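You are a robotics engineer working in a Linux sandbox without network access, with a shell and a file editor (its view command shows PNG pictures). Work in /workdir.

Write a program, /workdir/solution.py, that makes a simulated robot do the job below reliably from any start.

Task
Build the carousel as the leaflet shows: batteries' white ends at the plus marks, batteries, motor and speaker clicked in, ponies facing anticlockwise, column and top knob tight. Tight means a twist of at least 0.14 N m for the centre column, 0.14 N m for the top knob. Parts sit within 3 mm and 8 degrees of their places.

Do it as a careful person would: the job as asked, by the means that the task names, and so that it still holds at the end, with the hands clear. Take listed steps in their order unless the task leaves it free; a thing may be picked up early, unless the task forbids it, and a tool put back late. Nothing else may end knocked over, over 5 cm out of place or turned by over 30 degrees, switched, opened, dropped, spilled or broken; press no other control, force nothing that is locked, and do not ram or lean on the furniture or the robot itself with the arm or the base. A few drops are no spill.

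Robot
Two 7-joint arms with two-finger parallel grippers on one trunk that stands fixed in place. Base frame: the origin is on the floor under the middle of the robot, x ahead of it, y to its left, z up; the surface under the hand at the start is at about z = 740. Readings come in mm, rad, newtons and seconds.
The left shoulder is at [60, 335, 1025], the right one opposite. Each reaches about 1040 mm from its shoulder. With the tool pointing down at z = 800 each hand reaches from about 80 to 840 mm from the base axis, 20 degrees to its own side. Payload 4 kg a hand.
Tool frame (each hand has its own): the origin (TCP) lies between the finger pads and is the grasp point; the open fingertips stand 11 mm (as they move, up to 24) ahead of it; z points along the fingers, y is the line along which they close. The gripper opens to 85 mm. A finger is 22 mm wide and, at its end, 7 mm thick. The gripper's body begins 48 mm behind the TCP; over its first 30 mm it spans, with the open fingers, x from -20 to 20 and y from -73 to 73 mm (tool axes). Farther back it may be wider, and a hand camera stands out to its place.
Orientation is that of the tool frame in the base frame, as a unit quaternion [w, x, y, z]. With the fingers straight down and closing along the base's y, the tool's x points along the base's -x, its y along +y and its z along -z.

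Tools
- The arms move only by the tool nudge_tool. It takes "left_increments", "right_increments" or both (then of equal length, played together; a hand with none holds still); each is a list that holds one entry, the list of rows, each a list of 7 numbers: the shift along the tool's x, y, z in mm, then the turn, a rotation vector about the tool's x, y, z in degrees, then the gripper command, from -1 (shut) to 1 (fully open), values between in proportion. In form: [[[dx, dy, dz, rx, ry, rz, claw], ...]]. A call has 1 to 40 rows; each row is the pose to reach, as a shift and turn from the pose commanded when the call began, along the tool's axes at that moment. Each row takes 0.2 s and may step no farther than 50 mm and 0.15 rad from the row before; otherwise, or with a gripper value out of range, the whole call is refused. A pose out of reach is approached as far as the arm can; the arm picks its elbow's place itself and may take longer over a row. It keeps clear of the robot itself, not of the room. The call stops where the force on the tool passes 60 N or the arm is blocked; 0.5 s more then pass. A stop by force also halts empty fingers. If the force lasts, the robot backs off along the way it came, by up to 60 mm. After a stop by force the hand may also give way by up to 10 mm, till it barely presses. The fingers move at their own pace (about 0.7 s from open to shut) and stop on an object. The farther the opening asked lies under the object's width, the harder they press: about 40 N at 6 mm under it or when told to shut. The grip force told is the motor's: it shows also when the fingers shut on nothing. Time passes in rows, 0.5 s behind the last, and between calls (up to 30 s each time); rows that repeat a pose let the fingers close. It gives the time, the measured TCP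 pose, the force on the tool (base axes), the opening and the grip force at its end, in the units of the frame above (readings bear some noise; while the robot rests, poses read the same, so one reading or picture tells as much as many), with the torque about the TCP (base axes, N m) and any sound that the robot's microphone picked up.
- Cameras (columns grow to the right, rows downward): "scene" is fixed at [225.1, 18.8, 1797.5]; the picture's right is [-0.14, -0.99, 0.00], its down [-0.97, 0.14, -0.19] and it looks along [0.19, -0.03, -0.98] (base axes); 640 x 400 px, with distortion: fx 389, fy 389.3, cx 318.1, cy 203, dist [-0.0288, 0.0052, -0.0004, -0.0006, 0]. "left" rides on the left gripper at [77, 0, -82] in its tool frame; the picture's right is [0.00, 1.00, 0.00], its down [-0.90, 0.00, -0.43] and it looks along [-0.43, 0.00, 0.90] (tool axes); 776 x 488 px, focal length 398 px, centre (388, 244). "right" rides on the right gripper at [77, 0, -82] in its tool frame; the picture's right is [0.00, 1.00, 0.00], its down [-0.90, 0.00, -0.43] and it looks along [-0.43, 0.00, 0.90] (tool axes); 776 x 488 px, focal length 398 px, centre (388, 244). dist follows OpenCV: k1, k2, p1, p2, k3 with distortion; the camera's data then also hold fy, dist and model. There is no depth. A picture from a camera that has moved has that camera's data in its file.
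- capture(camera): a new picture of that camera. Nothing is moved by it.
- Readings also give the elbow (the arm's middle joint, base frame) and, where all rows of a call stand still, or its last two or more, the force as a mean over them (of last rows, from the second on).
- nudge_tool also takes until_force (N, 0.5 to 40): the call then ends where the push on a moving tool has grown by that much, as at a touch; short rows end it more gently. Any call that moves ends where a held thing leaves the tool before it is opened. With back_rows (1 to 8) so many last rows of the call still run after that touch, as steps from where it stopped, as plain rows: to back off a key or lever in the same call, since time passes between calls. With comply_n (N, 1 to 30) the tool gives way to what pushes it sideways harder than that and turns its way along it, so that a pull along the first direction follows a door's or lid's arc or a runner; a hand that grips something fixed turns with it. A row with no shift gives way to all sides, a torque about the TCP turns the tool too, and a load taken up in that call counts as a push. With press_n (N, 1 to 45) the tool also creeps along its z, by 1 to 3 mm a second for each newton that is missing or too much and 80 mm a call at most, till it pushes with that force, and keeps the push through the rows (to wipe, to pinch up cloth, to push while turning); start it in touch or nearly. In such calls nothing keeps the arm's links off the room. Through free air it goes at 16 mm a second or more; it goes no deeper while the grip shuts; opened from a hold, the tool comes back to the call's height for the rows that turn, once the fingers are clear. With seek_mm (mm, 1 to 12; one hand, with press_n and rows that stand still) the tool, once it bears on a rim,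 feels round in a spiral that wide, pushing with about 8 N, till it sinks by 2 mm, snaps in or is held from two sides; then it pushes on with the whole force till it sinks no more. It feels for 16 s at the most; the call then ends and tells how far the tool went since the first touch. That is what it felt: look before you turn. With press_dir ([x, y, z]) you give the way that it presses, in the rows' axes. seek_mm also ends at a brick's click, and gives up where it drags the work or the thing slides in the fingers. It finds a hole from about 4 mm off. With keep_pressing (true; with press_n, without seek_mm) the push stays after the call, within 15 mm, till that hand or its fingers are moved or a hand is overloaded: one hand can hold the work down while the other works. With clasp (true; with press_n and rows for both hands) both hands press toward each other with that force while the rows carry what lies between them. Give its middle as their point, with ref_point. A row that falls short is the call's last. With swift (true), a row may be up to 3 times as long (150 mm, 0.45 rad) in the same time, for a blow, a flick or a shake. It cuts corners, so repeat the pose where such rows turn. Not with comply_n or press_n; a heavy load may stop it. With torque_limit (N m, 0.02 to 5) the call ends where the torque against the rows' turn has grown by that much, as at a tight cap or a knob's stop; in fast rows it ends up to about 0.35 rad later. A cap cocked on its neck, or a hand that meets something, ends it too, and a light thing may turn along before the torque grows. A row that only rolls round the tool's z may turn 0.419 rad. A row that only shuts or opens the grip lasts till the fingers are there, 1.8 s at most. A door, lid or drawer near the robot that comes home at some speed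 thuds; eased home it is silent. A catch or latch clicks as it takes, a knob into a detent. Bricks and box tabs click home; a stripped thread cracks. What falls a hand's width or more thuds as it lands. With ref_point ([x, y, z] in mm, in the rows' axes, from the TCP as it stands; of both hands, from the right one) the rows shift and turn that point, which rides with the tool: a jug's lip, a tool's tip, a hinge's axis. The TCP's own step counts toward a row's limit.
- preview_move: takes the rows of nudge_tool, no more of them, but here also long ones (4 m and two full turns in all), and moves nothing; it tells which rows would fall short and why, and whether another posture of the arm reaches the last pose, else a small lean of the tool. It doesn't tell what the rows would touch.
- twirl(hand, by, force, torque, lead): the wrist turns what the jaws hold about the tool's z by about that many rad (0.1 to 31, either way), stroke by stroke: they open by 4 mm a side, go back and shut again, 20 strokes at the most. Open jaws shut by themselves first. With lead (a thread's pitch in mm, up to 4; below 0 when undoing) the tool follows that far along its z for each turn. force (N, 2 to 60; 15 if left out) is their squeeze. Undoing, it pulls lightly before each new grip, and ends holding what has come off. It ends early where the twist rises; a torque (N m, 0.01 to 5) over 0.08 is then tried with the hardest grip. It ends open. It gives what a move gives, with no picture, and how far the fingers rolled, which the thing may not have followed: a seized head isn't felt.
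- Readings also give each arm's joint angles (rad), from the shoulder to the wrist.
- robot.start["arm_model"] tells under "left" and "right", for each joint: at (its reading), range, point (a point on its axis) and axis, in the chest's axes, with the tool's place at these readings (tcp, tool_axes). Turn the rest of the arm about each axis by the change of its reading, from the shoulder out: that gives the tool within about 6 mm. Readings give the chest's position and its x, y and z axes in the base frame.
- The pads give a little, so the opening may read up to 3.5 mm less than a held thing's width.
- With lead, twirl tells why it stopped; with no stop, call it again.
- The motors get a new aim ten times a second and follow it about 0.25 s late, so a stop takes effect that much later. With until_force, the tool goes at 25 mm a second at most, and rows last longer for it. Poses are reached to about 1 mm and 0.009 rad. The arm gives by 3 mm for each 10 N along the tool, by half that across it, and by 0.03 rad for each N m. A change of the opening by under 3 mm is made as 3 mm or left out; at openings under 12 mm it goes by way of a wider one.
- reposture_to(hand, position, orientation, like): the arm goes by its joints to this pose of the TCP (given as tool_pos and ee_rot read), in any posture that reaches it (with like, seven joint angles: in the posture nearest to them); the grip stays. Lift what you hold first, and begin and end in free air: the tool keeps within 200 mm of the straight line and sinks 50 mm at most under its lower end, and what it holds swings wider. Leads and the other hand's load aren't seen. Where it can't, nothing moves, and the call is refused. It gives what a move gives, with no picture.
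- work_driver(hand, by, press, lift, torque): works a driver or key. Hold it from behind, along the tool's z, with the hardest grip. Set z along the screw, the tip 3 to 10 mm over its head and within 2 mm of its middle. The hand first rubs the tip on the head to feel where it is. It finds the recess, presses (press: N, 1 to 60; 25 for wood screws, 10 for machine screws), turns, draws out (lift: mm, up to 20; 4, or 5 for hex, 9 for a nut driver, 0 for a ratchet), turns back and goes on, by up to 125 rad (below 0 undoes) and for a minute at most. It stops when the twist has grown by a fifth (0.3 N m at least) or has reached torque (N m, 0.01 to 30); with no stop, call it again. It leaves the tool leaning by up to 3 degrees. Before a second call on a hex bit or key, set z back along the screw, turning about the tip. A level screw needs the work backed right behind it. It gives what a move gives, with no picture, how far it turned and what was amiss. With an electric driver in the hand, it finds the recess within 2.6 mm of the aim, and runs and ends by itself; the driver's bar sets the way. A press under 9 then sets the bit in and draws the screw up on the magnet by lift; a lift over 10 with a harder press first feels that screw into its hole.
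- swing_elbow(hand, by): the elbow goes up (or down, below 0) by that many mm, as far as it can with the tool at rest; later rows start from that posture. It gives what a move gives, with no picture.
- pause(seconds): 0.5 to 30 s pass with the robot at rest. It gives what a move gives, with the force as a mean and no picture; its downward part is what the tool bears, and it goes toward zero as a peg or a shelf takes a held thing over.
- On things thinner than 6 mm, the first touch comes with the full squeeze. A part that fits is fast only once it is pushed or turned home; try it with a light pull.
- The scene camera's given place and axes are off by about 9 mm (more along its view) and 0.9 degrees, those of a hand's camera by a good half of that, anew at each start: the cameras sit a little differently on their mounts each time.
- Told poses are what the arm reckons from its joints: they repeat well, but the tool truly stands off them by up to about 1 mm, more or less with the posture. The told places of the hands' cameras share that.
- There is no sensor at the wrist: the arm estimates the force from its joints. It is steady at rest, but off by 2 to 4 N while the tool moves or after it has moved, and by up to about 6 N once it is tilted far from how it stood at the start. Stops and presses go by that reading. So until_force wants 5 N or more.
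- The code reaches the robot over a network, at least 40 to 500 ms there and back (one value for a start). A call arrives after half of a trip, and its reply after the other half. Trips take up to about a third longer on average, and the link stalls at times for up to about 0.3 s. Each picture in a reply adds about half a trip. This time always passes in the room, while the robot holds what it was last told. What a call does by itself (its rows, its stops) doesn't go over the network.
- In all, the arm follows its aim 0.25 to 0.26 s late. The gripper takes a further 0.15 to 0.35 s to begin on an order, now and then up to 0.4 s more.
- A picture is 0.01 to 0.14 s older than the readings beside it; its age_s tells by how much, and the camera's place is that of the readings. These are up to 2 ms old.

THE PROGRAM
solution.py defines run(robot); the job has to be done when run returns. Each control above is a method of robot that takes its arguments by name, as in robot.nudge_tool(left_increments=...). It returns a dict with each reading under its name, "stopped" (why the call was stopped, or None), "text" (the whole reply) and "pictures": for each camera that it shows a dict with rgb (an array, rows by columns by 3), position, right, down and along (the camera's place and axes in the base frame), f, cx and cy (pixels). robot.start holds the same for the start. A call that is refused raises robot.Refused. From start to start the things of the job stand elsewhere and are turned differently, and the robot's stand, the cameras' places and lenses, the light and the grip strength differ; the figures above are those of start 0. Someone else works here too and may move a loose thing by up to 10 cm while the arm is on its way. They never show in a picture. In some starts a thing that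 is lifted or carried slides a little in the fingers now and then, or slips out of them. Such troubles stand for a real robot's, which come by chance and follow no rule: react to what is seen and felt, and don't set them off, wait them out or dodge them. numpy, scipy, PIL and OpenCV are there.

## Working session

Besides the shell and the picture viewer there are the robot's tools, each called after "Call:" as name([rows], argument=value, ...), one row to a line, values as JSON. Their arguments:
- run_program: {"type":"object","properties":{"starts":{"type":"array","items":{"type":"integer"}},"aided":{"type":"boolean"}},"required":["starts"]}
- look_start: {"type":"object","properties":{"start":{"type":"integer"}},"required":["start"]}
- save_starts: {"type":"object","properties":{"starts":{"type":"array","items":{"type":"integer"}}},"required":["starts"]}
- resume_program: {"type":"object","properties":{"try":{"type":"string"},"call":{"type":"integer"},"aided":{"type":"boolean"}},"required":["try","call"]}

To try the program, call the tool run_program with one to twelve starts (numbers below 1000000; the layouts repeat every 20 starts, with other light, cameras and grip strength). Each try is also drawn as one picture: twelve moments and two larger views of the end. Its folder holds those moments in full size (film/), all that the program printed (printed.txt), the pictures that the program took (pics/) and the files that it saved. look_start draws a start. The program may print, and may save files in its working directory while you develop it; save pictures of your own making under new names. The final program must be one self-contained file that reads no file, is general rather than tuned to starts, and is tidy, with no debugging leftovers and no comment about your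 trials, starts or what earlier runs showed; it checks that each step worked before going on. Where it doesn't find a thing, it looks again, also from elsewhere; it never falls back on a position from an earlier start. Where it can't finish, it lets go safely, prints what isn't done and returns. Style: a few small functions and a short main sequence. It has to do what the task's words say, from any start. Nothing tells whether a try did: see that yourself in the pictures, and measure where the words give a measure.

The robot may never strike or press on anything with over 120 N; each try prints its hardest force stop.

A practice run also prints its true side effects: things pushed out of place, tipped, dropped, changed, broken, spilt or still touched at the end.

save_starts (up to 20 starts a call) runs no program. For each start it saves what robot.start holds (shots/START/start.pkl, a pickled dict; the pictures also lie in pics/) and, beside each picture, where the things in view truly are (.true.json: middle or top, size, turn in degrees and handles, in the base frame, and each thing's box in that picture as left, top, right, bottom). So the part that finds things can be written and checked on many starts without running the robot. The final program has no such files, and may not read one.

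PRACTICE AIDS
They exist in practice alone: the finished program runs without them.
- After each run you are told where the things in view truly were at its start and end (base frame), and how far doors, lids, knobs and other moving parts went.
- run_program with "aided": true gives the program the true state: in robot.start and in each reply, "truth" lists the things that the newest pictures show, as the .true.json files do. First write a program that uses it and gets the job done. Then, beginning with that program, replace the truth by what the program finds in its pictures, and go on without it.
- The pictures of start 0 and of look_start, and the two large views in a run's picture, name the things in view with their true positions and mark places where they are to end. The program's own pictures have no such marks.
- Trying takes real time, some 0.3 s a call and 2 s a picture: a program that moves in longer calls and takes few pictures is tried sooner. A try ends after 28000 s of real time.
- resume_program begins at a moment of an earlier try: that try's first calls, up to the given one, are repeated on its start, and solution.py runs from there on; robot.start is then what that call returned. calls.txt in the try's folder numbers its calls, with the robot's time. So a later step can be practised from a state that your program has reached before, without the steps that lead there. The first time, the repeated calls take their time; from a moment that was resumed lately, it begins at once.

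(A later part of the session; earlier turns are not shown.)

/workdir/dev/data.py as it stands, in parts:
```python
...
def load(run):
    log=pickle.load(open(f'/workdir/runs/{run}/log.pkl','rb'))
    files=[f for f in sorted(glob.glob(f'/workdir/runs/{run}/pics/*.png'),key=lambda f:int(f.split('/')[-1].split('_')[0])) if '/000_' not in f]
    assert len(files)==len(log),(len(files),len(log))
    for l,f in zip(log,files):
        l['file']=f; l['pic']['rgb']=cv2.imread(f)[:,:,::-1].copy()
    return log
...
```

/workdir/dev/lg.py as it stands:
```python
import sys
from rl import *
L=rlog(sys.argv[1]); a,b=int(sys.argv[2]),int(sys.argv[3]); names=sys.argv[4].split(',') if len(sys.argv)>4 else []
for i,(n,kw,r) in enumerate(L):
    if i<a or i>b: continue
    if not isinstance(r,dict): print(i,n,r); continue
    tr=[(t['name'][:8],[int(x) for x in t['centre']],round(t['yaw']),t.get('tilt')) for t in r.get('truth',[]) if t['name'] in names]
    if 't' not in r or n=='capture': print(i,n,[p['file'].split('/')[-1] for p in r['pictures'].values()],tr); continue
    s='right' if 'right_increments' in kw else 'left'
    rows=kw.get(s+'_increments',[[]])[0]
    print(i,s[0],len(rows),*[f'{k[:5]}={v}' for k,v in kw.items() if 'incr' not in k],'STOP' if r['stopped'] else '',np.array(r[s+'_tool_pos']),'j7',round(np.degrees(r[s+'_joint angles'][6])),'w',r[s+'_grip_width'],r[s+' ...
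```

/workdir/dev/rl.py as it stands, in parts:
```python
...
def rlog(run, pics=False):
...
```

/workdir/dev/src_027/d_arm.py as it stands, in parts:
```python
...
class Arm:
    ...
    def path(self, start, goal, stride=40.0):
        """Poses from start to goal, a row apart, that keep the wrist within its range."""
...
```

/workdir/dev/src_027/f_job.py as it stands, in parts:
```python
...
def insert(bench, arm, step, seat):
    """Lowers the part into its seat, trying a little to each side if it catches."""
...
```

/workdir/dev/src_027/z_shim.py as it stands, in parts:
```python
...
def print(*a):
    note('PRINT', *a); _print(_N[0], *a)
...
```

```bash
cd /workdir/dev; sed -n '/^  5[0-9]/,$p' ../runs/027_start49/notes.txt | head -50; python lg.py 027_start49 52 71
```

```text
  51 hold battery [-0.31  0.8  -0.02 -0.01 -0.46 -0.76] 0.64
  51 sight base 0.64 0.78 [ 0.56 -0.26  0.    0.    0.   -0.02]
  53 insert battery (0, 0) [-0.44  0.13  3.21] False z 11.01
  54    > heard: snap
  60 sight base 0.74 0.84 [ 1.1  -1.42  0.    0.    0.   -0.07]
  60 confirm [ 0.2  -0.25  0.    0.    0.    0.59] 0.72
  60 plan battery left 3.13 True [ 489. -200.  767.   -0.    0.  114.] [652. 111. 775.  -0.   0.  27.]
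  61    > left hand out of reach, approached as far as the arm can: row 5 (row 5: joint 1 at its end (1 is at the shoulder); short by 31.0 mm and 0.07 rad)
  61 PRINT Trouble: the arm fell short of its goal.
  61 plan battery left 3.13 True [ 489. -200.  767.   -0.    0.  114.] [652. 111. 775.  -0.   0.  27.]
  62    > left hand out of reach, approached as far as the arm can: row 1 (row 1: joint 1 at its end (1 is at the shoulder); short by 35.0 mm and 0.07 rad)
  62 PRINT Trouble: the arm fell short of its goal.
  62 plan battery left 3.13 True [ 489. -200.  767.   -0.    0.  114.] [652. 111. 775.  -0.   0.  27.]
  63    > left hand out of reach, approached as far as the arm can: row 1 (row 1: joint 1 at its end (1 is at the shoulder); short by 34.0 mm and 0.07 rad)
  63 PRINT Trouble: the arm fell short of its goal.
  63 plan battery left 3.13 True [ 489. -200.  767.   -0.    0.  114.] [652. 111. 775.  -0.   0.  27.]
  64    > left hand out of reach, approached as far as the arm can: row 1 (row 1: joint 1 at its end (1 is at the shoulder); short by 34.0 mm and 0.07 rad)
  64 PRINT Trouble: the arm fell short of its goal.
  64 plan battery left 3.13 True [ 489. -200.  767.   -0.    0.  114.] [652. 111. 775.  -0.   0.  27.]
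  65    > left hand out of reach, approached as far as the arm can: row 1 (row 1: joint 1 at its end (1 is at the shoulder); short by 34.0 mm and 0.07 rad)
  65 PRINT Trouble: the arm fell short of its goal.
  65 plan battery left 3.13 True [ 489. -200.  767.   -0.    0.  114.] [652. 111. 775.  -0.   0.  27.]
  66    > left hand out of reach, approached as far as the arm can: row 1 (row 1: joint 1 at its end (1 is at the shoulder); short by 34.0 mm and 0.07 rad)
  66 PRINT Trouble: the arm fell short of its goal.
  66 plan battery left 3.13 True [ 489. -200.  767.   -0.    0.  114.] [652. 111. 775.  -0.   0.  27.]
  67    > left hand out of reach, approached as far as the arm can: row 1 (row 1: joint 1 at its end (1 is at the shoulder); short by 34.0 mm and 0.07 rad)
  67 PRINT Trouble: the arm fell short of its goal.
  67 plan battery left 3.13 True [ 489. -200.  767.   -0.    0.  114.] [652. 111. 775.  -0.   0.  27.]
  68    > left hand out of reach, approached as far as the arm can: row 1 (row 1: joint 1 at its end (1 is at the shoulder); short by 34.0 mm and 0.07 rad)
  68 PRINT Trouble: the arm fell short of its goal.
  68 plan battery left 3.13 True [ 489. -200.  767.   -0.    0.  114.] [652. 111. 775.  -0.   0.  27.]
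  69    > left hand out of reach, approached as far as the arm can: row 1 (row 1: joint 1 at its end (1 is at the shoulder); short by 34.0 mm and 0.07 rad)
  69 PRINT Trouble: the arm fell short of its goal.
  69 PRINT Giving up, as 9 tries did not work. Not done: battery, speaker, motor, crown gear, turntable, centre column, pony, pony, pony, pony, pony, pony, canopy, collar, top knob.
  70    > left hand out of reach, approached as far as the arm can: row 1 (row 1: joint 1 at its end (1 is at the shoulder); short by 9.0 mm and 0.0 rad)
52 l 3  [640.5 197.8 789.7] j7 -58 w 13.9 36.7 F [-0.7, 0.8, 1.3] M 0.18
53 l 8 until=6 STOP [640.2 198.4 778.2] j7 -59 w 13.9 36.4 F [-0.3, 0.4, -0.5] M 0.28
54 l 13 until=24  [641.7 197.6 774.8] j7 -59 w 13.9 37.4 F [-5.7, 2.2, 22.1] M 0.26
55 l 1  [642.5 197.3 775.1] j7 -59 w 13.9 37.3 F [-0.5, 1.1, 0.5] M 0.06
56 l 1  [642.6 197.1 775.3] j7 -59 w 18.3 0.1 F [-0.3, 0.7, 1.5] M 0.1
57 l 2  [642.3 197.1 794.7] j7 -58 w 18.3 0.1 F [-0.6, 0.3, -1.1] M -0.07
58 l 1  [641.8 197.  824.6] j7 -58 w 18.3 0.1 F [-0.2, -0.4, -0.3] M -0.06
59 l 4  [641.2 197.7 833. ] j7 -57 w 80.3 0.1 F [-0.4, -0.8, -1.2] M 0.0
60 capture ['077_left.png'] []
61 l 15  [589.7  60.7 829.8] j7 -92 w 80.3 0.0 F [0.0, 1.6, 1.0] M -0.03
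62 l 11  [589.7  60.9 829.8] j7 -92 w 80.3 0.1 F [-0.3, 1.8, 1.1] M 0.1
63 l 11  [588.8  60.1 829.9] j7 -93 w 80.3 0.0 F [0.2, 2.0, 0.5] M 0.12
64 l 11  [589.5  59.2 830. ] j7 -94 w 80.3 0.0 F [-0.5, 2.1, 0.2] M -0.04
65 l 11  [589.3  59.  829.9] j7 -94 w 80.3 0.1 F [-0.7, 2.1, 0.1] M -0.03
66 l 11  [588.7  58.4 829.7] j7 -94 w 80.3 0.1 F [-0.3, 1.8, -0.1] M 0.0
67 l 11  [589.4  57.9 829.8] j7 -94 w 80.3 0.1 F [-0.3, 1.7, -0.1] M -0.11
68 l 11  [588.4  57.2 830.2] j7 -95 w 80.3 0.2 F [-0.8, 1.5, -0.6] M 0.14
69 l 11  [588.4  57.1 830. ] j7 -95 w 80.3 0.1 F [-0.7, 1.4, -0.5] M 0.14
70 l 1  [589.3  58.2 848.9] j7 -95 w 80.3 0.1 F [0.1, 0.4, -0.4] M -0.02
71 l 18  [ 369.8  559.7 1031.1] j7 -57 w 80.3 0.0 F [0.8, -0.5, -0.1] M 0.05
```

```bash
cd /workdir/dev; awk '$1>=105 && $1<=135' ../runs/027_start54/notes.txt | cut -c1-200; python lg.py 027_start54 108 118 "carousel motor"; awk '$1>=136 && $1<=165' ../runs/027_start56/notes.txt | cut -c1-200; python lg.py 027_start56 138 150 turntable
```

```text
 109 sight base 0.56 0.80 [ 0.43 -0.37  0.    0.    0.    0.  ]
 109 confirm [-0.23  0.22  0.    0.    0.   -0.  ] 0.79
 109 plan motor left 1.07 True [429. -45. 770.   0.  -0. -61.] [700.  71. 774.   0.   0.  20.]
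 111 sight motor 0.84 0.78 [-0.52 -0.53  0.    0.    0.   -0.44]
 115 PRINT Trouble: the fingers missed the motor.
 116 plan motor left -34.92 True [429. -46. 770.   0.  -0. -61.] [700.  71. 774.   0.   0.  20.]
 119 sight base 0.53 0.82 [ 0.03  0.39  0.    0.    0.   -0.01]
 127 round motor 0.87 1.25 [493.24 -21.77 739.78] 2.05
 127 round motor 0.87 1.25 [493.24 -21.77 739.78] 2.05
 127 round motor 0.87 1.25 [493.24 -21.77 739.78] 2.05
 127 round motor 0.87 1.25 [493.24 -21.77 739.78] 2.05
 127 plan motor left -34.86 True [495. -18. 770.   0.  -0. -75.] [700.  71. 774.   0.   0.  20.]
 129 sight base 0.52 0.83 [-0.01 -0.02  0.    0.    0.   -0.03]
108 l 4  [609.1  74.8 829.4] j7 -16 w 80.4 0.1 F [1.0, 1.6, 1.8] M -0.02 ('carousel', [430, -42, 747], 163, 0)
109 capture ['131_left.png'] [('carousel', [430, -42, 747], 163, 0)]
110 l 16  [427.5 -49.  825.3] j7 50 w 80.4 0.0 F [-0.3, 1.2, 0.7] M -0.11 ('carousel', [430, -42, 747], 163, 0)
111 capture ['133_left.png'] [('carousel', [430, -42, 747], 163, 0)]
112 l 1  [427.5 -49.  825.3] j7 50 w 34.5 0.1 F [-0.3, 1.2, 0.7] M -0.1 ('carousel', [430, -42, 747], 163, 0)
113 l 4  [429.2 -46.1 786.5] j7 50 w 34.5 0.1 F [-1.3, 1.9, 1.3] M 0.04 ('carousel', [495, -14, 747], 155, 0)
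114 l 5 until=10  [429.6 -45.3 770.6] j7 50 w 34.5 0.0 F [-1.5, 1.8, 1.3] M 0.14 ('carousel', [495, -14, 747], 155, 0)
115 l 1  [429.6 -45.3 770.6] j7 50 w 0.0 25.5 F [-1.5, 1.8, 1.3] M 0.14 ('carousel', [495, -14, 747], 155, 0)
116 l 1  [429.4 -46.  770.1] j7 49 w 12.9 0.1 F [0.7, -0.6, 1.7] M 0.09 ('carousel', [495, -14, 747], 155, 0)
117 l 3  [429.  -45.2 835.1] j7 51 w 12.9 0.0 F [-1.4, -0.3, -1.6] M -0.04 ('carousel', [495, -14, 747], 155, 0)
118 l 16  [659.8  71.7 885.7] j7 -17 w 80.4 0.0 F [-1.2, 0.9, 0.4] M 0.08 ('carousel', [495, -14, 747], 155, 0)
 137 sight base 0.49 0.76 [-0.33 -0.24  0.    0.    0.   -0.04]
 137 confirm [ 0.3  -0.04  0.    0.    0.    0.01] 0.59
 137 plan turntable left 0.40 True [627. 325. 771.   0.   0.  -3.] [585.  93. 801.   0.   0.   9.]
 140 sight base 0.49 0.79 [-0.12 -0.37  0.    0.    0.    0.33]
 142 sight turntable 0.74 0.98 [-0.53 -0.3   0.    0.    0.    0.16]
 146 PRINT Trouble: the fingers missed the turntable.
 147 plan turntable left -44.57 True [626. 325. 771.  -0.   0.  42.] [585.  93. 801.   0.   0.  -5.]
 150 sight base 0.48 0.83 [-0.07  0.26  0.    0.    0.   -0.01]
 158 round turntable 0.95 1.40 [703.2  299.74 739.82] 0.11
 158 round turntable 0.95 1.40 [703.2  299.74 739.82] 0.11
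 158 round turntable 0.95 1.40 [703.2  299.74 739.82] 0.11
 158 round turntable 0.95 1.40 [703.2  299.74 739.82] 0.11
 158 plan turntable left -44.57 True [703. 300. 771.  -0.   0.  42.] [585.  93. 801.   0.   0.  -6.]
 160 sight base 0.47 0.86 [-0.01 -0.    0.    0.    0.   -0.01]
138 r 21  [ 371.2 -559.6 1031.5] j7 -6 w 80.5 0.1 F [0.1, 0.4, -0.5] M 0.12 ('turntabl', [627, 325, 748], -34, 0)
139 l 17  [586.3  93.3 884.2] j7 -8 w 80.5 0.0 F [-0.2, 0.5, -0.4] M -0.04 ('turntabl', [627, 325, 748], -34, 0)
140 capture ['166_left.png'] [('turntabl', [627, 325, 748], -34, 0)]
141 l 9  [626.6 325.8 876. ] j7 5 w 80.1 0.1 F [0.3, -0.1, 1.0] M 0.1 ('turntabl', [627, 325, 748], -34, 0)
142 capture ['169_left.png'] [('turntabl', [627, 325, 748], -34, 0)]
143 l 1  [626.6 325.7 876.1] j7 5 w 40.2 0.1 F [0.7, -0.1, 0.9] M 0.11 ('turntabl', [627, 325, 748], -34, 0)
144 l 6  [626.7 324.3 787.2] j7 5 w 39.9 0.0 F [0.2, 0.4, -0.6] M 0.15 ('turntabl', [703, 299, 748], -36, 0)
145 l 5 until=10  [626.1 324.8 771.4] j7 6 w 39.9 0.0 F [-0.5, -0.3, 0.3] M 0.04 ('turntabl', [703, 299, 748], -36, 0)
146 l 1  [626.1 324.8 771.5] j7 6 w 0.0 24.6 F [-0.5, -0.4, 0.3] M 0.05 ('turntabl', [703, 299, 748], -36, 0)
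147 l 1  [626.1 324.8 771.5] j7 6 w 12.9 0.1 F [-0.9, -0.4, 0.2] M 0.05 ('turntabl', [703, 299, 748], -36, 0)
148 l 3  [626.8 325.  835.5] j7 6 w 12.9 0.0 F [-0.3, -1.1, -1.1] M -0.08 ('turntabl', [703, 299, 748], -36, 0)
149 l 10  [586.2  92.  884.8] j7 4 w 80.8 0.1 F [-0.3, 0.8, 0.4] M 0.01 ('turntabl', [703, 299, 748], -36, 0)
150 capture ['177_left.png'] [('turntabl', [703, 299, 748], -36, 0)]
```

```bash
cd /workdir/dev; cat > /tmp/j.py <<'E'
import sys; sys.path.insert(0,'/workdir/dev')
from rl import *
import glob,os
np.set_printoptions(precision=2,suppress=True,linewidth=200)
L=rlog('027_start49'); m=L[0][2]['arm_model']
for s in m:
    print(s)
    for k,v in m[s].items(): print('  ',k,np.array(v).round(2).tolist())
last=None
for i,(n,kw,r) in enumerate(L):
    if isinstance(r,dict) and 'left_joint angles' in r and ('left_increments' in kw or i==0):
        print(i,np.array(r['left_tool_pos']).round(),np.degrees(r['left_joint angles']).round(),np.array(r['left_elbow']).round())
E
python /tmp/j.py; grep -h "out of reach" ../runs/02*/notes.txt | sed 's/.*(row [0-9]*: //; s/;.*//' | sort | uniq -c;  grep -c "out of reach" ../runs/02*/notes.txt
```

```text
left
   at [2.37, -0.8, 1.41, 1.58, 0.79, 1.67, 2.22]
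   range [[-3.05, 3.05], [-2.2, 2.2], [-3.05, 3.05], [0.03, 2.53], [-3.05, 3.05], [-2.04, 2.04], [-3.05, 3.05]]
   point [[60.0, 330.0, -128.4], [63.7, 326.1, 0.0], [176.8, 426.6, 146.4], [281.6, 529.4, 297.2], [403.3, 362.1, 323.3], [467.0, 278.1, 334.2], [467.1, 277.8, 166.7]]
   axis [[0.0, 0.0, -1.0], [0.7, -0.72, 0.0], [0.52, 0.5, 0.7], [0.6, 0.37, -0.71], [0.6, -0.79, 0.1], [0.8, 0.61, 0.0], [0.0, -0.0, -1.0]]
      1  169 PRINT TROUBLE a pose is out of reach
      1  219 PRINT TROUBLE a pose is out of reach
      1  307 PRINT Trouble: the centre column is out of reach.
      1  371 PRINT Trouble: the centre column is out of reach.
      1  423 PRINT Trouble: the motor is out of reach.
      1  435 PRINT Trouble: the centre column is out of reach.
      1  445 PRINT Trouble: the top knob is out of reach.
      1  467 PRINT Trouble: the top knob is out of reach.
      1  489 PRINT Trouble: the top knob is out of reach.
      1  499 PRINT Trouble: the centre column is out of reach.
      1  537 PRINT Trouble: the top knob is out of reach.
      1  563 PRINT Trouble: the centre column is out of reach.
      1  585 PRINT Trouble: the top knob is out of reach.
      1  607 PRINT Trouble: the top knob is out of reach.
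      1  627 PRINT Trouble: the centre column is out of reach.
      1  655 PRINT Trouble: the top knob is out of reach.
      1  659 PRINT Trouble: the pony is out of reach.
      1  706 PRINT Trouble: the pony is out of reach.
      1  754 PRINT Trouble: the pony is out of reach.
      1  802 PRINT Trouble: the pony is out of reach.
      1  850 PRINT Trouble: the pony is out of reach.
     10 joint 1 at its end (1 is at the shoulder)
      1 joint 4 at its end (1 is at the shoulder)
../runs/020_start0/notes.txt:0
../runs/020_start2/notes.txt:0
../runs/020_start4/notes.txt:0
../runs/020_start5/notes.txt:0
../runs/020_start6/notes.txt:0
../runs/020_start7/notes.txt:0
../runs/024_start11/notes.txt:1
../runs/024_start154/notes.txt:2
../runs/024_start8/notes.txt:0
../runs/025_start0/notes.txt:0
../runs/025_start10/notes.txt:0
../runs/025_start13/notes.txt:0
../runs/025_start154/notes.txt:0
../runs/025_start18/notes.txt:0
../runs/025_start5/notes.txt:0
../runs/025_start6/notes.txt:7
../runs/025_start9/notes.txt:0
../runs/026_start12/notes.txt:5
../runs/026_start15/notes.txt:0
../runs/026_start18/notes.txt:6
../runs/026_start9/notes.txt:1
../runs/027_start46/notes.txt:0
../runs/027_start49/notes.txt:10
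../runs/027_start50/notes.txt:0
../runs/027_start53/notes.txt:0
../runs/027_start54/notes.txt:0
../runs/027_start56/notes.txt:0Traceback (most recent call last):
  File "/tmp/j.py", line 8, in <module>
    for k,v in m[s].items(): print('  ',k,np.array(v).round(2).tolist())
                                          ~~~~~~~~~~~~~~~~~^^^
numpy._core._exceptions._UFuncOutputCastingError: Cannot cast ufunc 'multiply' output from dtype('float64') to dtype('bool') with casting rule 'same_kind'
```

```bash
cd /workdir/dev; sed -i 's/np.array(v).round(2).tolist()/v/' /tmp/j.py; python /tmp/j.py; cat > /tmp/j2.py <<'E'
import pickle,glob,numpy as np
np.set_printoptions(precision=2,suppress=True,linewidth=200)
for s in list(range(20))+list(range(100,160)):
    d=pickle.load(open(f'/workdir/shots/{s}/start.pkl','rb'))
    print(s,*[np.degrees(d[a+'_joint angles']).round().astype(int) for a in ('left','right')],np.array(d['left_elbow']).round(),np.array(d['right_elbow']).round())
E
python /tmp/j2.py | head -44
```

```text
left
   at [2.37278, -0.80146, 1.41459, 1.58319, 0.79465, 1.6722, 2.22041]
   range [[-3.05433, 3.05433], [-2.19911, 2.19911], [-3.05433, 3.05433], [0.03491, 2.53073], [-3.05433, 3.05433], [-2.04204, 2.04204], [-3.05433, 3.05433]]
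   point [[60.0, 330.0, -128.4], [63.7, 326.1, 0.0], [176.8, 426.6, 146.4], [281.6, 529.4, 297.2], [403.3, 362.1, 323.3], [467.0, 278.1, 334.2], [467.1, 277.8, 166.7]]
   axis [[0.0, 0.0, -1.0], [0.6953, -0.7187, 0.0], [0.5163, 0.4995, 0.6957], [0.6021, 0.366, -0.7096], [0.6025, -0.7914, 0.1031], [0.7956, 0.6058, 0.0003], [0.0014, -0.0013, -1.0]]
   slides [False, False, False, False, False, False, False]
   tcp [467.3, 277.6, 24.7]
   tool_axes [[-1.0, -0.0012, -0.0014], [-0.0012, 1.0, -0.0013], [0.0014, -0.0013, -1.0]]
right
   at [0.30369, 0.41277, -0.39759, 1.36956, 0.1576, 1.38981, 2.43875]
   range [[-3.05433, 3.05433], [-2.19911, 2.19911], [-3.05433, 3.05433], [0.03491, 2.53073], [-3.05433, 3.05433], [-2.04204, 2.04204], [-3.05433, 3.05433]]
   point [[60.0, -330.0, -128.4], [61.6, -335.1, 0.0], [144.0, -316.0, 192.7], [220.7, -285.8, 386.4], [373.6, -148.8, 350.0], [453.2, -81.6, 331.0], [453.1, -81.3, 163.6]]
   axis [[0.0, 0.0, 1.0], [-0.2991, 0.9542, 0.0], [-0.3828, -0.12, -0.916], [-0.6142, 0.7737, 0.1553], [-0.7527, -0.6335, 0.1793], [-0.6438, 0.7652, 0.0009], [0.0001, -0.0011, 1.0]]
   slides [False, False, False, False, False, False, False]
   tcp [453.1, -81.1, 21.5]
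   tool_axes [[-1.0, 0.0033, 0.0001], [0.0033, 1.0, 0.0011], [-0.0001, 0.0011, -1.0]]
0 [ 467.  278. 1050.] [136. -46.  81.  91.  45.  96. 127.] [ 281.  529. 1322.]
2 [ 400.  400. 1025.] [115. -10. 122. 105.   9.  70.  -8.] [ 103.  386. 1440.]
4 [ 560.  420. 1024.] [126. -17. 127. 103.  24.  43. -19.] [ 143.  419. 1428.]
6 [ 639.  170. 1024.] [160. -32. 127.  86.  37.  52. -26.] [ 271.  388. 1384.]
8 [ 481.  140. 1025.] [149. -17. 114. 105.  24.  50. -20.] [ 165.  376. 1430.]
10 [ 400.  131. 1025.] [160. -22. 114.  97.  21.  74. -20.] [ 209.  368. 1417.]
12 [ 369.  560. 1029.] [103. -15. 133.  97.  11.  73. -10.] [ 100.  429. 1432.]
32 [663. 160. 899.] [171. -65. 108.  57.  60.  89. 108.] [ 437.  378. 1206.]
34 [636. 169. 931.] [170. -55. 121.  62.  45.  84.  22.] [ 399.  373. 1271.]
36 [628. 141. 899.] [175. -54. 131.  65.  38.  76. -68.] [ 396.  341. 1278.]
38 [655. 133. 930.] [ 175.  -60.  116.   54.   51.   89. -160.] [ 422.  345. 1239.]
40 [644. 156. 885.] [168. -68. 101.  64.  66.  90. -57.] [ 443.  398. 1187.]
42 [507. 148. 826.] [160. -77.  87.  98.  77.  91.  42.] [ 449.  456. 1125.]
44 [507. 148. 826.] [160. -77.  87.  98.  77.  91.  42.] [ 449.  456. 1125.]
45 [504. 145. 786.] [161. -81.  91. 100.  80.  88.  40.] [ 455.  456. 1100.]
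46 [505. 145. 768.] [161. -82.  92. 101.  83.  87.  39.] [ 457.  456. 1086.]
47 [505. 145. 768.] [161. -82.  92. 101.  83.  87.  39.] [ 457.  456. 1087.]
48 [506. 145. 789.] [161. -80.  90. 100.  81.  88.  40.] [ 454.  456. 1102.]
49 [506. 146. 808.] [160. -78.  89. 100.  79.  89.  41.] [ 452.  456. 1115.]
50 [640. 198. 802.] [162. -75. 101.  73.  72.  84. -58.] [ 449.  445. 1139.]
52 [640. 198. 790.] [161. -76. 102.  74.  73.  83. -58.] [ 450.  448. 1132.]
53 [640. 198. 778.] [162. -77. 103.  74.  74.  82. -59.] [ 452.  447. 1126.]
54 [642. 198. 775.] [162. -77. 103.  74.  74.  81. -59.] [ 452.  446. 1124.]
55 [642. 197. 775.] [162. -77. 103.  74.  74.  81. -59.] [ 452.  445. 1125.]
56 [643. 197. 775.] [162. -77. 103.  74.  74.  81. -59.] [ 452.  445. 1125.]
57 [642. 197. 795.] [162. -76. 102.  73.  73.  83. -58.] [ 449.  445. 1136.]
58 [642. 197. 825.] [162. -73. 101.  72.  71.  85. -58.] [ 445.  442. 1153.]
59 [641. 198. 833.] [162. -72. 100.  72.  70.  86. -57.] [ 443.  443. 1158.]
61 [590.  61. 830.] [175. -76.  94.  72.  76.  90. -92.] [ 467.  350. 1132.]
62 [590.  61. 830.] [175. -76.  94.  72.  76.  90. -92.] [ 467.  350. 1132.]
63 [589.  60. 830.] [175. -76.  94.  72.  76.  90. -93.] [ 467.  349. 1132.]
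64 [590.  59. 830.] [175. -76.  94.  73.  76.  90. -94.] [ 466.  351. 1133.]
65 [589.  59. 830.] [175. -76.  94.  73.  76.  90. -94.] [ 466.  350. 1132.]
66 [589.  58. 830.] [175. -76.  94.  73.  76.  90. -94.] [ 466.  350. 1133.]
67 [589.  58. 830.] [175. -76.  94.  72.  76.  90. -94.] [ 467.  350. 1132.]
68 [588.  57. 830.] [175. -76.  94.  73.  76.  89. -95.] [ 466.  353. 1133.]
69 [588.  57. 830.] [175. -76.  94.  73.  76.  89. -95.] [ 466.  353. 1133.]
70 [589.  58. 849.] [175. -74.  95.  72.  74.  90. -95.] [ 462.  351. 1148.]
71 [ 370.  560. 1031.] [ 92. -54.  71.  98.  51. 101. -57.] [  81.  666. 1277.]
0 [ -5  31 -41  77  20  79 144] [-37  39 -66  83  36  80 150] [ 270.  354. 1389.] [ 266. -494. 1354.]
1 [ -5  22 -26  83  10  78 158] [ -7  19 -44  86  13  81 142] [ 212.  348. 1417.] [ 190. -353. 1424.]
2 [ 14  22 -25  83  10  77 141] [-36  39 -66  82  36  82 150] [ 214.  299. 1415.] [ 267. -490. 1355.]
3 [-10  25 -36  86  15  74 152] [-13  29 -49  77  21  84 145] [ 233.  366. 1407.] [ 250. -383. 1396.]
4 [  17   26   57   77  -22   88 -142] [  6  36 -34  75  20  75 140] [ 243.  282. 1401.] [ 303. -310. 1368.]
5 [-31  32 -65  90  29  77 142] [ 18  23 -21  76   8  82 141] [ 241.  448. 1386.] [ 214. -285. 1414.]
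6 [-16  23 -42  82  15  81 154] [ -4  32 -41  78  21  78 143] [ 211.  380. 1414.] [ 278. -351. 1384.]
7 [-39  25 -68  84  23  86 151] [ 35  16  -9  89   3  75 136] [ 189.  445. 1409.] [ 159. -267. 1429.]
8 [ -5  24 -32  79  13  80 153] [-25  34 -64  85  30  80 139] [ 230.  350. 1409.] [ 263. -433. 1379.]
9 [  14   25   35   86  -15   74 -157] [ 17  23 -23  74   9  86 140] [ 239.  293. 1404.] [ 214. -289. 1414.]
10 [  50   14   62   90  -13   83 -167] [ 11  33 -27  69  14  81 145] [ 138.  250. 1431.] [ 283. -295. 1380.]
11 [  1  34 -37  78  21  74 141] [  37   30   60   93  -27   73 -153] [ 293.  334. 1375.] [ 235. -208. 1388.]
12 [  2  30 -29  83  15  71 148] [-36  39 -66  82  36  82 150] [ 270.  329. 1390.] [ 266. -492. 1354.]
13 [-11  21 -30  92  11  70 159] [ 21  27 -22  82  10  72 137] [ 206.  365. 1418.] [ 240. -268. 1400.]
14 [-19  32 -46  85  23  73 150] [ -6  19 -44  83  13  83 142] [ 263.  407. 1385.] [ 192. -351. 1424.]
15 [-16  32 -53  84  25  77 142] [-12  17 -46  89  12  79 145] [ 265.  399. 1386.] [ 174. -362. 1429.]
16 [  0  30 -34  78  17  77 146] [-13  30 -51  77  23  83 143] [ 268.  337. 1391.] [ 262. -383. 1390.]
17 [-24  22 -49  81  16  85 155] [-20  30 -55  84  24  79 144] [ 195.  398. 1418.] [ 249. -408. 1393.]
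18 [-13  26 -43  80  17  82 150] [-25  27 -53  91  23  73 148] [ 231.  378. 1406.] [ 227. -418. 1401.]
19 [ -2  30 -35  80  17  76 147] [-40  40 -84  93  40  84 134] [ 264.  344. 1392.] [ 255. -510. 1352.]
100 [ 12  37 -29  71  17  76 140] [  32   39   71   88  -37   80 -138] [ 304.  286. 1364.] [ 294. -193. 1347.]
101 [ -5  19 -41  87  13  78 142] [-16  32 -50  88  25  72 142] [ 194.  348. 1423.] [ 267. -398. 1385.]
102 [  2  27 -26  79  12  77 152] [-39  31 -78  83  31  89 143] [ 247.  329. 1402.] [ 220. -473. 1387.]
103 [ -7  22 -29  86  11  75 157] [ -9  33 -46  82  24  76 142] [ 213.  356. 1416.] [ 279. -371. 1382.]
104 [  39   21   71   86  -20   87 -148] [ 22  23 -17  77   7  81 141] [ 190.  237. 1414.] [ 216. -273. 1411.]
105 [133 -47  80  94  46  94 127] [ 17  23 -24  74   9  85 140] [ 274.  544. 1318.] [ 217. -289. 1413.]
106 [-31  36 -57  81  30  79 153] [  9  22 -31  77  11  84 140] [ 266.  463. 1367.] [ 212. -312. 1417.]
107 [  35   29   63   87  -26   80 -150] [ 35  16 -10  88   3  76 136] [ 239.  216. 1388.] [ 160. -267. 1429.]
108 [  5  19 -30  85   9  78 144] [-32  33 -74  82  32  88 140] [ 192.  325. 1424.] [ 246. -458. 1380.]
109 [  34   28   62   89  -25   78 -149] [  4  35 -35  76  20  75 141] [ 236.  223. 1392.] [ 297. -320. 1373.]
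110 [  29   25   53   90  -21   75 -153] [ 21  28 -22  82  11  72 136] [ 225.  249. 1404.] [ 247. -265. 1396.]
111 [  8  23 -32  82  12  79 139] [  35   28   63   84  -25   83 -151] [ 218.  313. 1415.] [ 233. -219. 1392.]
112 [ -3  21 -43  84  15  81 139] [-24  32 -57  91  28  72 142] [ 208.  344. 1418.] [ 258. -425. 1384.]
113 [-11  22 -30  91  11  71 158] [ 18  24 -23  78   9  80 140] [ 208.  364. 1417.] [ 221. -285. 1411.]
114 [ -1  30 -34  78  17  77 147] [-17  31 -50  89  25  71 143] [ 265.  341. 1392.] [ 264. -398. 1387.]
115 [-12  25 -41  81  17  79 151] [-31  35 -58  88  30  74 149] [ 230.  374. 1407.] [ 258. -457. 1373.]
116 [ -4  19 -21  83   7  79 162] [-14  33 -50  86  26  73 140] [ 194.  345. 1423.] [ 279. -392. 1379.]
117 [-16  24 -41  88  16  74 153] [  0  33 -40  72  20  82 142] [ 219.  384. 1411.] [ 284. -335. 1381.]
118 [  9  18 -26  79   8  85 145] [-26  32 -65  83  29  83 141] [ 188.  315. 1425.] [ 253. -435. 1384.]
119 [  6  30 -28  73  13  80 148] [-34  30 -73  80  28  90 144] [ 266.  316. 1392.] [ 225. -453. 1392.]
120 [ 19  24 -22  79   9  78 140] [-40  39 -70  82  37  84 150] [ 223.  281. 1410.] [ 255. -505. 1355.]
121 [-16  39 -62  82  34  79 133] [-36  32 -76  83  32  88 141] [ 306.  409. 1357.] [ 233. -468. 1383.]
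122 [ -1  18 -36  85  11  80 144] [-35  35 -77  85  34  86 138] [ 188.  339. 1426.] [ 249. -473. 1373.]
123 [-19  31 -52  88  25  74 143] [ -7  34 -44  82  24  74 141] [ 257.  406. 1389.] [ 287. -364. 1378.]Exception ignored on flushing sys.stdout:
BrokenPipeError: [Errno 32] Broken pipe
```

```bash
cd /workdir/dev; python /tmp/j2.py | tail -36 | cut -c1-80; cat > /tmp/j3.py <<'E'
import sys; sys.path.insert(0,'/workdir/dev')
from rl import *
import glob,os
np.set_printoptions(precision=2,suppress=True,linewidth=200)
for d in sorted(glob.glob('/workdir/runs/02[0-9]_*')):
    run=os.path.basename(d)
    try: L=rlog(run)
    except Exception as e: print(run,e); continue
    for s in ('left','right'):
        R=[r for n,kw,r in L if isinstance(r,dict) and s+'_joint angles' in r]
        Q=np.degrees([r[s+'_joint angles'] for r in R]); P=np.array([r[s+'_tool_pos'] for r in R]); E=np.array([r[s+'_elbow'] for r in R])
        pk=np.linalg.norm(abs(P)-[370,560,1030],axis=1)<5
        print(run,s[0],Q.min(0)[:6].astype(int),Q.max(0)[:6].astype(int),'park',Q[pk][-1].astype(int) if pk.any() else '', 'elbow z',E[:,2].min())
E
python /tmp/j3.py
```

```text
124 [  60   23   85   92  -23   86 -154] [ 44  21  -1  90   1  69 135] [ 156.  1
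125 [  37   35   61   84  -30   80 -155] [  0  32 -36  79  19  74 144] [ 260.  1
126 [  36   28   67   78  -26   91 -151] [ -7  33 -45  81  23  76 141] [ 230.  2
127 [  22   31   47   77  -22   82 -156] [ 17  25 -24  81  10  76 138] [ 266.  2
128 [ -3  33 -42  77  21  78 142] [-41  39 -70  84  37  83 150] [ 282.  351. 138
129 [-29  28 -59  89  25  78 147] [ -9  32 -48  77  23  81 142] [ 225.  430. 139
130 [-31  40 -69  77  37  87 145] [ 11  20 -27  78   9  84 142] [ 284.  478. 134
131 [ 21  24 -20  75   8  82 140] [  27   24   52   92  -20   73 -152] [ 222.  2
132 [  6  22 -34  82  12  79 139] [-29  38 -71  80  36  87 140] [ 215.  320. 141
133 [  39   26   69   88  -25   83 -149] [  3  34 -35  77  20  74 141] [ 216.  2
134 [-11  26 -38  86  16  74 151] [-17  30 -50  87  24  74 144] [ 234.  372. 140
135 [ -6  33 -44  82  23  74 141] [-21  31 -58  81  26  82 143] [ 285.  363. 137
136 [  1  20 -36  86  12  78 142] [-19  33 -56  85  28  77 140] [ 201.  333. 142
137 [-38  29 -69  91  27  79 146] [ -1  20 -40  81  13  83 141] [ 210.  460. 139
138 [-10  32 -44  85  22  72 143] [-25  33 -66  82  30  84 140] [ 272.  374. 138
139 [ 18  23 -22  75   8  84 140] [  40   26   68   92  -24   79 -149] [ 215.  2
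140 [  4  32 -29  80  16  72 146] [-26  35 -57  83  29  77 148] [ 279.  322. 138
141 [ -2  14 -31  89   7  80 151] [-14  29 -49  80  22  81 145] [ 156.  340. 143
142 [ 20  22 -19  72   7  87 142] [  37   37   75   88  -36   82 -140] [ 210.  2
143 [  38   31   63   91  -28   76 -151] [-10  31 -47  80  22  79 143] [ 242.  2
144 [  12   43   60   74  -36   83 -136] [ 29  29 -13  80   6  71 138] [ 344.  2
145 [-34  29 -52  89  24  74 159] [ -7  33 -45  81  23  76 141] [ 221.  450. 139
146 [-23  21 -47  81  15  84 157] [  1  33 -35  78  19  74 142] [ 188.  394. 142
147 [  19   23   40   95  -15   68 -156] [ 37  16  -8  81   2  83 136] [ 218.  2
148 [ -3  24 -29  78  12  81 154] [-29  34 -56  85  29  76 151] [ 226.  346. 141
149 [-41  30 -72  93  29  79 145] [ 10  36 -32  68  18  81 140] [ 209.  471. 139
150 [  29   30   46   87  -22   72 -160] [ 21  27 -22  82  10  73 137] [ 250.  2
151 [ 15  22 -23  76   8  84 142] [  39   28   60   95  -25   72 -153] [ 209.  2
152 [ 15  21 -23  76   8  84 142] [-23  29 -58  82  25  82 145] [ 207.  296. 141
153 [-42  29 -72  92  28  79 146] [  0  34 -40  75  21  79 141] [ 203.  471. 139
154 [ -2  29 -36  78  17  79 147] [-14  31 -49  83  24  76 142] [ 260.  345. 139
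155 [ 11  22 -29  78  10  83 140] [-25  30 -58  90  27  75 144] [ 211.  308. 141
156 [ -3  27 -29  87  14  69 152] [-13  32 -51  81  25  78 142] [ 249.  345. 140
157 [-23  30 -61  80  26  85 143] [ -6  32 -45  77  22  79 142] [ 245.  420. 139
158 [-12  26 -42  79  17  81 150] [-33  39 -61  84  35  77 150] [ 235.  373. 140
159 [  6  34 -33  73  18  78 142] [-29  33 -68  87  31  80 140] [ 292.  312. 137
020_start0 l [-24   6 -40  42 -25  32] [ 51  65  43 124  19  83] park [-2 13 42 97 -9 72 11] elbow z 1202.1
020_start0 r [-70   8 -70  43   2  33] [ 36  70  -4 116  57  85] park [-46  12 -11  95   2  72  -1] elbow z 1170.9
020_start2 l [-13   6 -25  24 -29  40] [ 40  67  38 104  15  91] park [-6 12 37 97 -8 72  9] elbow z 1187.0
020_start2 r [-65   8 -65  23  -1  37] [ 52  73   2 122  70  96] park [-53  13 -20  95   4  72  -3] elbow z 1147.1
020_start4 l [-24   7 -39  21 -41  18] [ 57  64  57 131  28  98] park [-24  11  14  96  -2  71   4] elbow z 1208.2
020_start4 r [-33   7 -38  24 -14  16] [ 36  70  18 126  30  87] park [-32  11   4  95   0  72   1] elbow z 1166.1
020_start5 l [-45   7 -65  54 -15  29] [ 51  65  23 112  48  77] park [-30  11   7  96  -1  72   2] elbow z 1201.8
020_start5 r [-27   6 -33  54 -22  40] [ 37  51  28 104  25  82] park [-24  12  15  96  -3  72   4] elbow z 1287.9
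020_start6 l [-30  -2 -41  25 -11  36] [ 47  71  36 113  28  92] park [-7 13 36 97 -8 72 10] elbow z 1159.9
020_start6 r [-38  -2 -42  45 -12  40] [ 26  57  15 112  34  86] park [-30  11   8  96  -1  71   2] elbow z 1257.0
020_start7 l [-47   7 -67  44  -8  24] [ 36  68  17 126  60  85] park [-22  11  17  96  -3  72   5] elbow z 1182.9
020_start7 r [-22   6 -35  23 -30  21] [ 62  62  39 122  30  96] park [-16  11  25  97  -5  72   6] elbow z 1217.9
024_start11 l [-22   7 -37  60 -38  34] [ 73  45  76 121  20  75] park [  8  16  58  96 -14  74  17] elbow z 1320.1
024_start11 r [-57   7 -44  21 -27 -35] [ 37  68  59 137  40  92] park [-37  11   0  96   0  72   0] elbow z 1182.8
024_start154 l [-21  -2 -35  37 -37  40] [ 70  59  69 113  19  88] park [  3  14  51  97 -12  73  14] elbow z 1242.9
024_start154 r [-66  -1 -70  24 -18 -54] [ 49  66  35 144  54  86] park [-64  15 -36  94   9  72  -8] elbow z 1193.9
024_start8 l [-21  -2 -31  64 -28  40] [ 38  44  44 113  19  79] park [ -1  13  44  97 -10  72  12] elbow z 1328.1
024_start8 r [-60  -1 -63  63  -1  41] [ 13  55   2 111  46  83] park [-60  14 -30  94   7  72  -6] elbow z 1269.0
025_start0 l [-24   7 -40  46 -24  40] [ 47  65  40 103  27  79] park [-16  11  24  96  -5  72   6] elbow z 1201.1
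025_start0 r [-70   8 -67  61   3  33] [ 27  67  -6 116  52  86] park [-70  16 -44  94  12  73 -11] elbow z 1193.0
025_start10 l [ -6   7  -8  63 -49  27] [ 67  57  69 121   5  87] park [  5  15  54  97 -13  74  15] elbow z 1250.9
025_start10 r [-31   6 -40  22 -17  39] [ 41  76  22 104  30  84] park [-20  11  19  97  -4  71   5] elbow z 1127.9
025_start13 l [-21   6 -29  77 -28  21] [ 52  55  48 124  27  72] park [-14  11  27  97  -5  72   6] elbow z 1268.0
025_start13 r [-25   6 -32  35 -23  40] [ 48  63  29 103  28  84] park [-25  11  14  96  -3  71   4] elbow z 1218.0
025_start154 l [-22   6 -40  23 -23  36] [ 56  71  30 115  28  94] park [-20  11  19  96  -4  72   5] elbow z 1159.0
025_start154 r [-47   7 -49  23  -8  37] [ 37  71  16 103  38  88] park [-23  11  16  97  -3  71   4] elbow z 1162.1
025_start18 l [-29  -7 -43  63 -41  40] [ 75  39  74 114  17  81] park [ 15  22  74  97 -22  77  26] elbow z 1347.1
025_start18 r [-39  -5 -53  22 -96  40] [106  77 120 114  23 100] park [ 16  49 109  97 -46  99  56] elbow z 1105.9
025_start5 l [-44   8 -72  55 -15  21] [ 50  65  23 135  54  77] park [-41  11  -5  96   0  71   0] elbow z 1203.0
025_start5 r [-34   6 -34  27 -20  40] [ 59  69  26 104  31  89] park [-34  11   2  96   0  72   1] elbow z 1177.1
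025_start6 l [-28  -3 -41  19 -29  37] [ 49  71  62 113  31  96] park [ 10  18  62  97 -16  75  20] elbow z 1157.9
025_start6 r [-37  -4 -43  20 -30  40] [ 50  73  62 113  36  86] park [ 10  17  62  97 -16  75  19] elbow z 1143.0
025_start9 l [-20   6 -36  39 -28  26] [ 59  68  37 117  29  82] park [-20  11  19  96  -3  72   4] elbow z 1176.1
025_start9 r [-22   6 -30  26 -20  30] [ 47  71  37 103  22  89] park [-6 13 37 96 -8 72 10] elbow z 1155.1
026_start12 l [-78  -3 -73  20 -32  16] [ 65  69  46 125  47 101] park [-63  14 -34  95   8  72  -8] elbow z 1178.0
026_start12 r [-65  -6 -74  34 -53  40] [ 73  68  77 114  53  90] park [ 15  21  71  97 -20  76  24] elbow z 1183.1
026_start15 l [-35   7 -53  68 -19  26] [ 57  46  34 115  34  77] park [-9 12 34 97 -7 72  9] elbow z 1313.9
026_start15 r [-71   7 -75  52  -6  40] [ 36  62   9 120  59  81] park [-71  17 -45  95  12  73 -12] elbow z 1221.9
026_start18 l [-29  -4 -47  30 -36  40] [ 59  68  70 114  36  85] park [ 15  20  70  97 -19  76  23] elbow z 1182.0
026_start18 r [-55  -2 -64  21 -26  26] [ 42  76  41 112  48 104] park [-54  13 -22  94   5  72  -4] elbow z 1122.0
026_start9 l [-22  -7 -44  42 -41  22] [ 73  67  74 137  28  83] park [ 16  22  74  97 -22  77  26] elbow z 1183.0
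026_start9 r [-23  -5 -30  20 -52  30] [ 81  66  81 114  22  89] park [ 10  18  63  97 -16  75  19] elbow z 1191.0
027_start46 l [-43   8 -62  24 -25  38] [ 44  67  38 112  33  91] park [-23  11  15  96  -3  72   4] elbow z 1183.9
027_start46 r [-32   6 -37  18 -17  33] [ 41  72  21 105  35  90] park [-19  11  21  96  -4  72   5] elbow z 1149.9
027_start49 l [ 91 -82  70  53   9  42] [175 -10 133 105  83 100] park [ 91 -53  70  97  51 100 -56] elbow z 1085.9
027_start49 r [-23   6 -26  37 -22  40] [ 32  57  26 104  22  87] park [-23  11  16  96  -3  72   4] elbow z 1250.8
027_start50 l [-23   7 -33  21 -47  26] [ 66  71  65 123  23  88] park [-23  11  16  96  -3  72   4] elbow z 1159.1
027_start50 r [-35   6 -43  22 -14  40] [ 40  75  19 104  32  85] park [-22  12  18  96  -4  72   5] elbow z 1133.9
027_start53 l [-44  -4 -63  21 -18  20] [ 55  68  31 136  40  94] park [-17  11  23  97  -4  72   6] elbow z 1182.1
027_start53 r [-41   7 -47  25  -9  40] [ 64  64  17 103  38  95] park [-33  11   4  96  -1  72   2] elbow z 1206.9
027_start54 l [-28   6 -44  23 -29  37] [ 66  71  39 115  28  94] park [-22  11  17  96  -3  72   4] elbow z 1163.1
027_start54 r [-57   9 -72  24   0 -73] [ 42  79  22 129 175  97] park [-47  12 -13  95   2  71  -2] elbow z 1106.0
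027_start56 l [-25   5 -38  47 -31  27] [ 47  60  44 134  32  83] park [-18  12  22  96  -4  72   6] elbow z 1230.1
027_start56 r [-59   7 -58  18 -14  21] [ 43  74  25 127  55  99] park [-15  11  25  96  -5  72   6] elbow z 1138.0
```

```bash
cd /workdir/dev; cat > /tmp/j.py <<'E'
import sys; sys.path.insert(0,'/workdir/dev')
from rl import *
np.set_printoptions(precision=2,suppress=True,linewidth=200)
L=rlog(sys.argv[1]); s=sys.argv[2]
for i,(n,kw,r) in enumerate(L):
    if int(sys.argv[3])<=i<=int(sys.argv[4]) and isinstance(r,dict) and s+'_joint angles' in r and (s+'_increments' in kw or i==0 or n=='reposture_to'):
        print(i,np.array(r[s+'_tool_pos']).round(),np.degrees(r[s+'_joint angles']).round(),np.array(r[s+'_elbow']).round(),r[s+'_grip_width'],r['t'])
E
python /tmp/j.py 027_start54 right 415 475;  awk '$1>=410 && $1<=490' ../runs/027_start54/notes.txt | cut -c1-200 | uniq
```

```text
416 [ 539. -265.  825.] [ -8.  41. -25.  96.  22.  48. -11.] [ 331. -374. 1343.] 36.0 844.2
417 [ 541. -264.  802.] [ -7.  43. -24.  96.  23.  45. -12.] [ 344. -371. 1332.] 36.0 845.7
418 [ 541. -265.  767.] [ -6.  47. -21.  97.  24.  41. -13.] [ 363. -367. 1314.] 36.0 848.1
419 [ 541. -265.  767.] [ -6.  47. -21.  97.  24.  41. -13.] [ 363. -367. 1314.] 21.6 849.5
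420 [ 540. -265.  789.] [ -6.  45. -23.  97.  23.  43. -12.] [ 351. -369. 1326.] 21.6 850.8
421 [ 541. -265.  792.] [ -7.  44. -23.  97.  23.  44. -12.] [ 350. -369. 1328.] 21.6 851.6
422 [ 512. -179.  792.] [  3.  44. -25.  99.  25.  43. -16.] [ 350. -322. 1330.] 0.0 853.1
423 [ 512. -179.  792.] [  3.  44. -25.  99.  25.  43. -16.] [ 350. -322. 1329.] 12.9 854.3
424 [ 512. -179.  809.] [  2.  42. -26.  98.  25.  45. -16.] [ 341. -326. 1338.] 12.9 855.2
425 [ 370. -560. 1030.] [-48.  12. -13.  96.   3.  72.  -2.] [ 116. -399. 1436.] 12.9 858.8
437 [ 567. -247.  890.] [   8.   36.   -1.   86.    1.   58. -134.] [ 305. -300. 1366.] 80.1 902.2
439 [ 580. -244.  890.] [ -5.  40. -25.  82.  18.  62. -58.] [ 329. -360. 1347.] 80.1 906.0
441 [ 578. -231.  890.] [-14.  46. -46.  82.  34.  67.  18.] [ 349. -411. 1320.] 80.1 909.8
443 [ 564. -234.  890.] [-23.  54. -67.  85.  50.  75.  97.] [ 368. -467. 1277.] 80.1 913.6
445 [ 564. -234.  890.] [-22.  54. -67.  85.  50.  75.  96.] [ 368. -467. 1277.] 29.7 926.0
446 [ 572. -239.  797.] [ -4.  57. -37.  75.  37.  72.   6.] [ 410. -363. 1257.] 29.7 929.8
447 [ 572. -238.  766.] [ -4.  59. -36.  76.  38.  68.   6.] [ 419. -362. 1242.] 29.7 932.0
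448 [ 572. -239.  766.] [ -4.  59. -35.  77.  38.  68.   5.] [ 419. -362. 1243.] 21.6 933.2
449 [ 572. -239.  787.] [ -5.  58. -37.  76.  38.  70.   6.] [ 413. -367. 1252.] 21.6 934.4
450 [ 571. -239.  791.] [ -5.  58. -37.  76.  38.  71.   6.] [ 411. -367. 1254.] 21.6 935.2
451 [421.  17. 785.] [ 17.  55. -48.  93.  48.  55.   8.] [ 388. -239. 1272.] 21.6 939.4
453 [419.  16. 774.] [ 18.  55. -47.  94.  49.  54.   7.] [ 390. -233. 1268.] 21.6 940.8
454 [419.  16. 766.] [ 18.  56. -46.  94.  50.  53.   7.] [ 392. -230. 1264.] 21.6 942.7
455 [419.  16. 766.] [ 18.  56. -46.  94.  50.  53.   7.] [ 392. -230. 1264.] 26.4 943.9
456 [419.  16. 801.] [ 17.  53. -48.  93.  47.  57.   9.] [ 380. -240. 1283.] 26.4 945.1
457 [420.   9. 890.] [  39.   34.   -7.   90.    4.   56. -138.] [ 247. -187. 1374.] 80.7 953.0
459 [430.  20. 890.] [ 26.  39. -29.  86.  21.  60. -61.] [ 299. -221. 1354.] 80.7 956.8
461 [420.  30. 889.] [ 17.  46. -52.  85.  38.  67.  14.] [ 351. -251. 1319.] 80.7 960.6
463 [410.  20. 891.] [  9.  55. -72.  89.  54.  76.  92.] [ 400. -287. 1270.] 80.7 964.4
465 [410.  20. 891.] [  9.  55. -72.  89.  54.  76.  92.] [ 400. -287. 1270.] 29.1 977.9
466 [420.  27. 794.] [ 42.  68. -36.  58.  45.  98.  13.] [ 355.  -76. 1183.] 29.1 981.8
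467 [421.  27. 767.] [ 42.  70. -35.  58.  46.  95.  12.] [ 358.  -70. 1168.] 29.1 983.8
468 [421.  27. 767.] [ 42.  70. -35.  58.  46.  95.  12.] [ 358.  -70. 1168.] 21.9 985.2
469 [420.  28. 789.] [ 42.  69. -35.  58.  45.  97.  13.] [ 354.  -73. 1182.] 21.9 986.4
470 [421.  28. 790.] [ 42.  69. -35.  58.  45.  97.  13.] [ 354.  -73. 1182.] 21.9 987.2
471 [488.  48. 785.] [   0.   76.  -58.  129.  162.   67. -117.] [ 467. -337. 1132.] 21.9 991.8
473 [488.  50. 771.] [   1.   78.  -57.  128.  164.   68. -116.] [ 471. -333. 1117.] 21.9 993.2
474 [488.  50. 764.] [   1.   80.  -56.  128.  165.   69. -116.] [ 473. -332. 1106.] 21.9 995.1
475 [488.  50. 763.] [   1.   80.  -56.  128.  165.   69. -116.] [ 473. -332. 1106.] 26.7 996.3
 413 sight canopy 0.70 0.96 [-0.04  0.11  0.    0.    0.    0.03]
 413 confirm [ 0.03 -0.33  0.    0.    0.    0.  ] 0.85
 413 plan top knob right 10.95 False [ 539. -264.  767.   -0.    0.    7.] [440.  40. 767.  -0.   0.   1.]
 415 sight top knob 0.86 0.78 [ 1.6  -0.63  0.    0.    0.    0.  ]
 419 gripped top knob 21.60 33.0
 422    > stopped in row 5 (right hand): the held thing left the tool; the commanded pose is now the measured one
 422 PRINT Trouble: the top knob slipped out of the fingers.
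 423 plan top knob left -43.09 True [ 513. -179.  767.    0.    0.    4.] [661.  71. 927.   0.   0.  -6.]
 427 sight canopy 0.73 0.94 [ 0.61 -0.01  0.    0.    0.   -0.03]
 435 round top knob 0.65 1.09 [ 561.47 -249.01  753.91] 103.75
 435 plan top knob right 56.29 False [ 572. -238.  766.  -10.   10.   34.] [420.  17. 766.  -0.   0.  46.]
 444 round top knob 0.65 1.04 [ 561.32 -249.32  752.55] 102.40
 448 gripped top knob 21.60 33.9
 452 hold top knob [1.9  0.61 0.09 0.29 1.   0.  ] 0.65
 456 plan top knob right -11.69 False [420.  29. 768. -35.   0.  45.] [488.  48. 764.  38. -40.   2.]
 464 round top knob 0.66 1.07 [419.92   3.62 749.8 ] 89.00
 468 gripped top knob 21.90 33.7
 472 hold top knob [ 0.06  0.4  -1.07 -0.27 -0.03 -0.  ] 0.71
 476 plan top knob left -44.24 True [500.  60. 767.   0.   0. -13.] [662.  72. 927.   0.   0.  -6.]
 480 sight canopy 0.73 0.94 [0.1  0.11 0.   0.   0.   0.  ]
 488 round top knob 0.83 1.29 [499.51  59.87 740.85] 0.30
```

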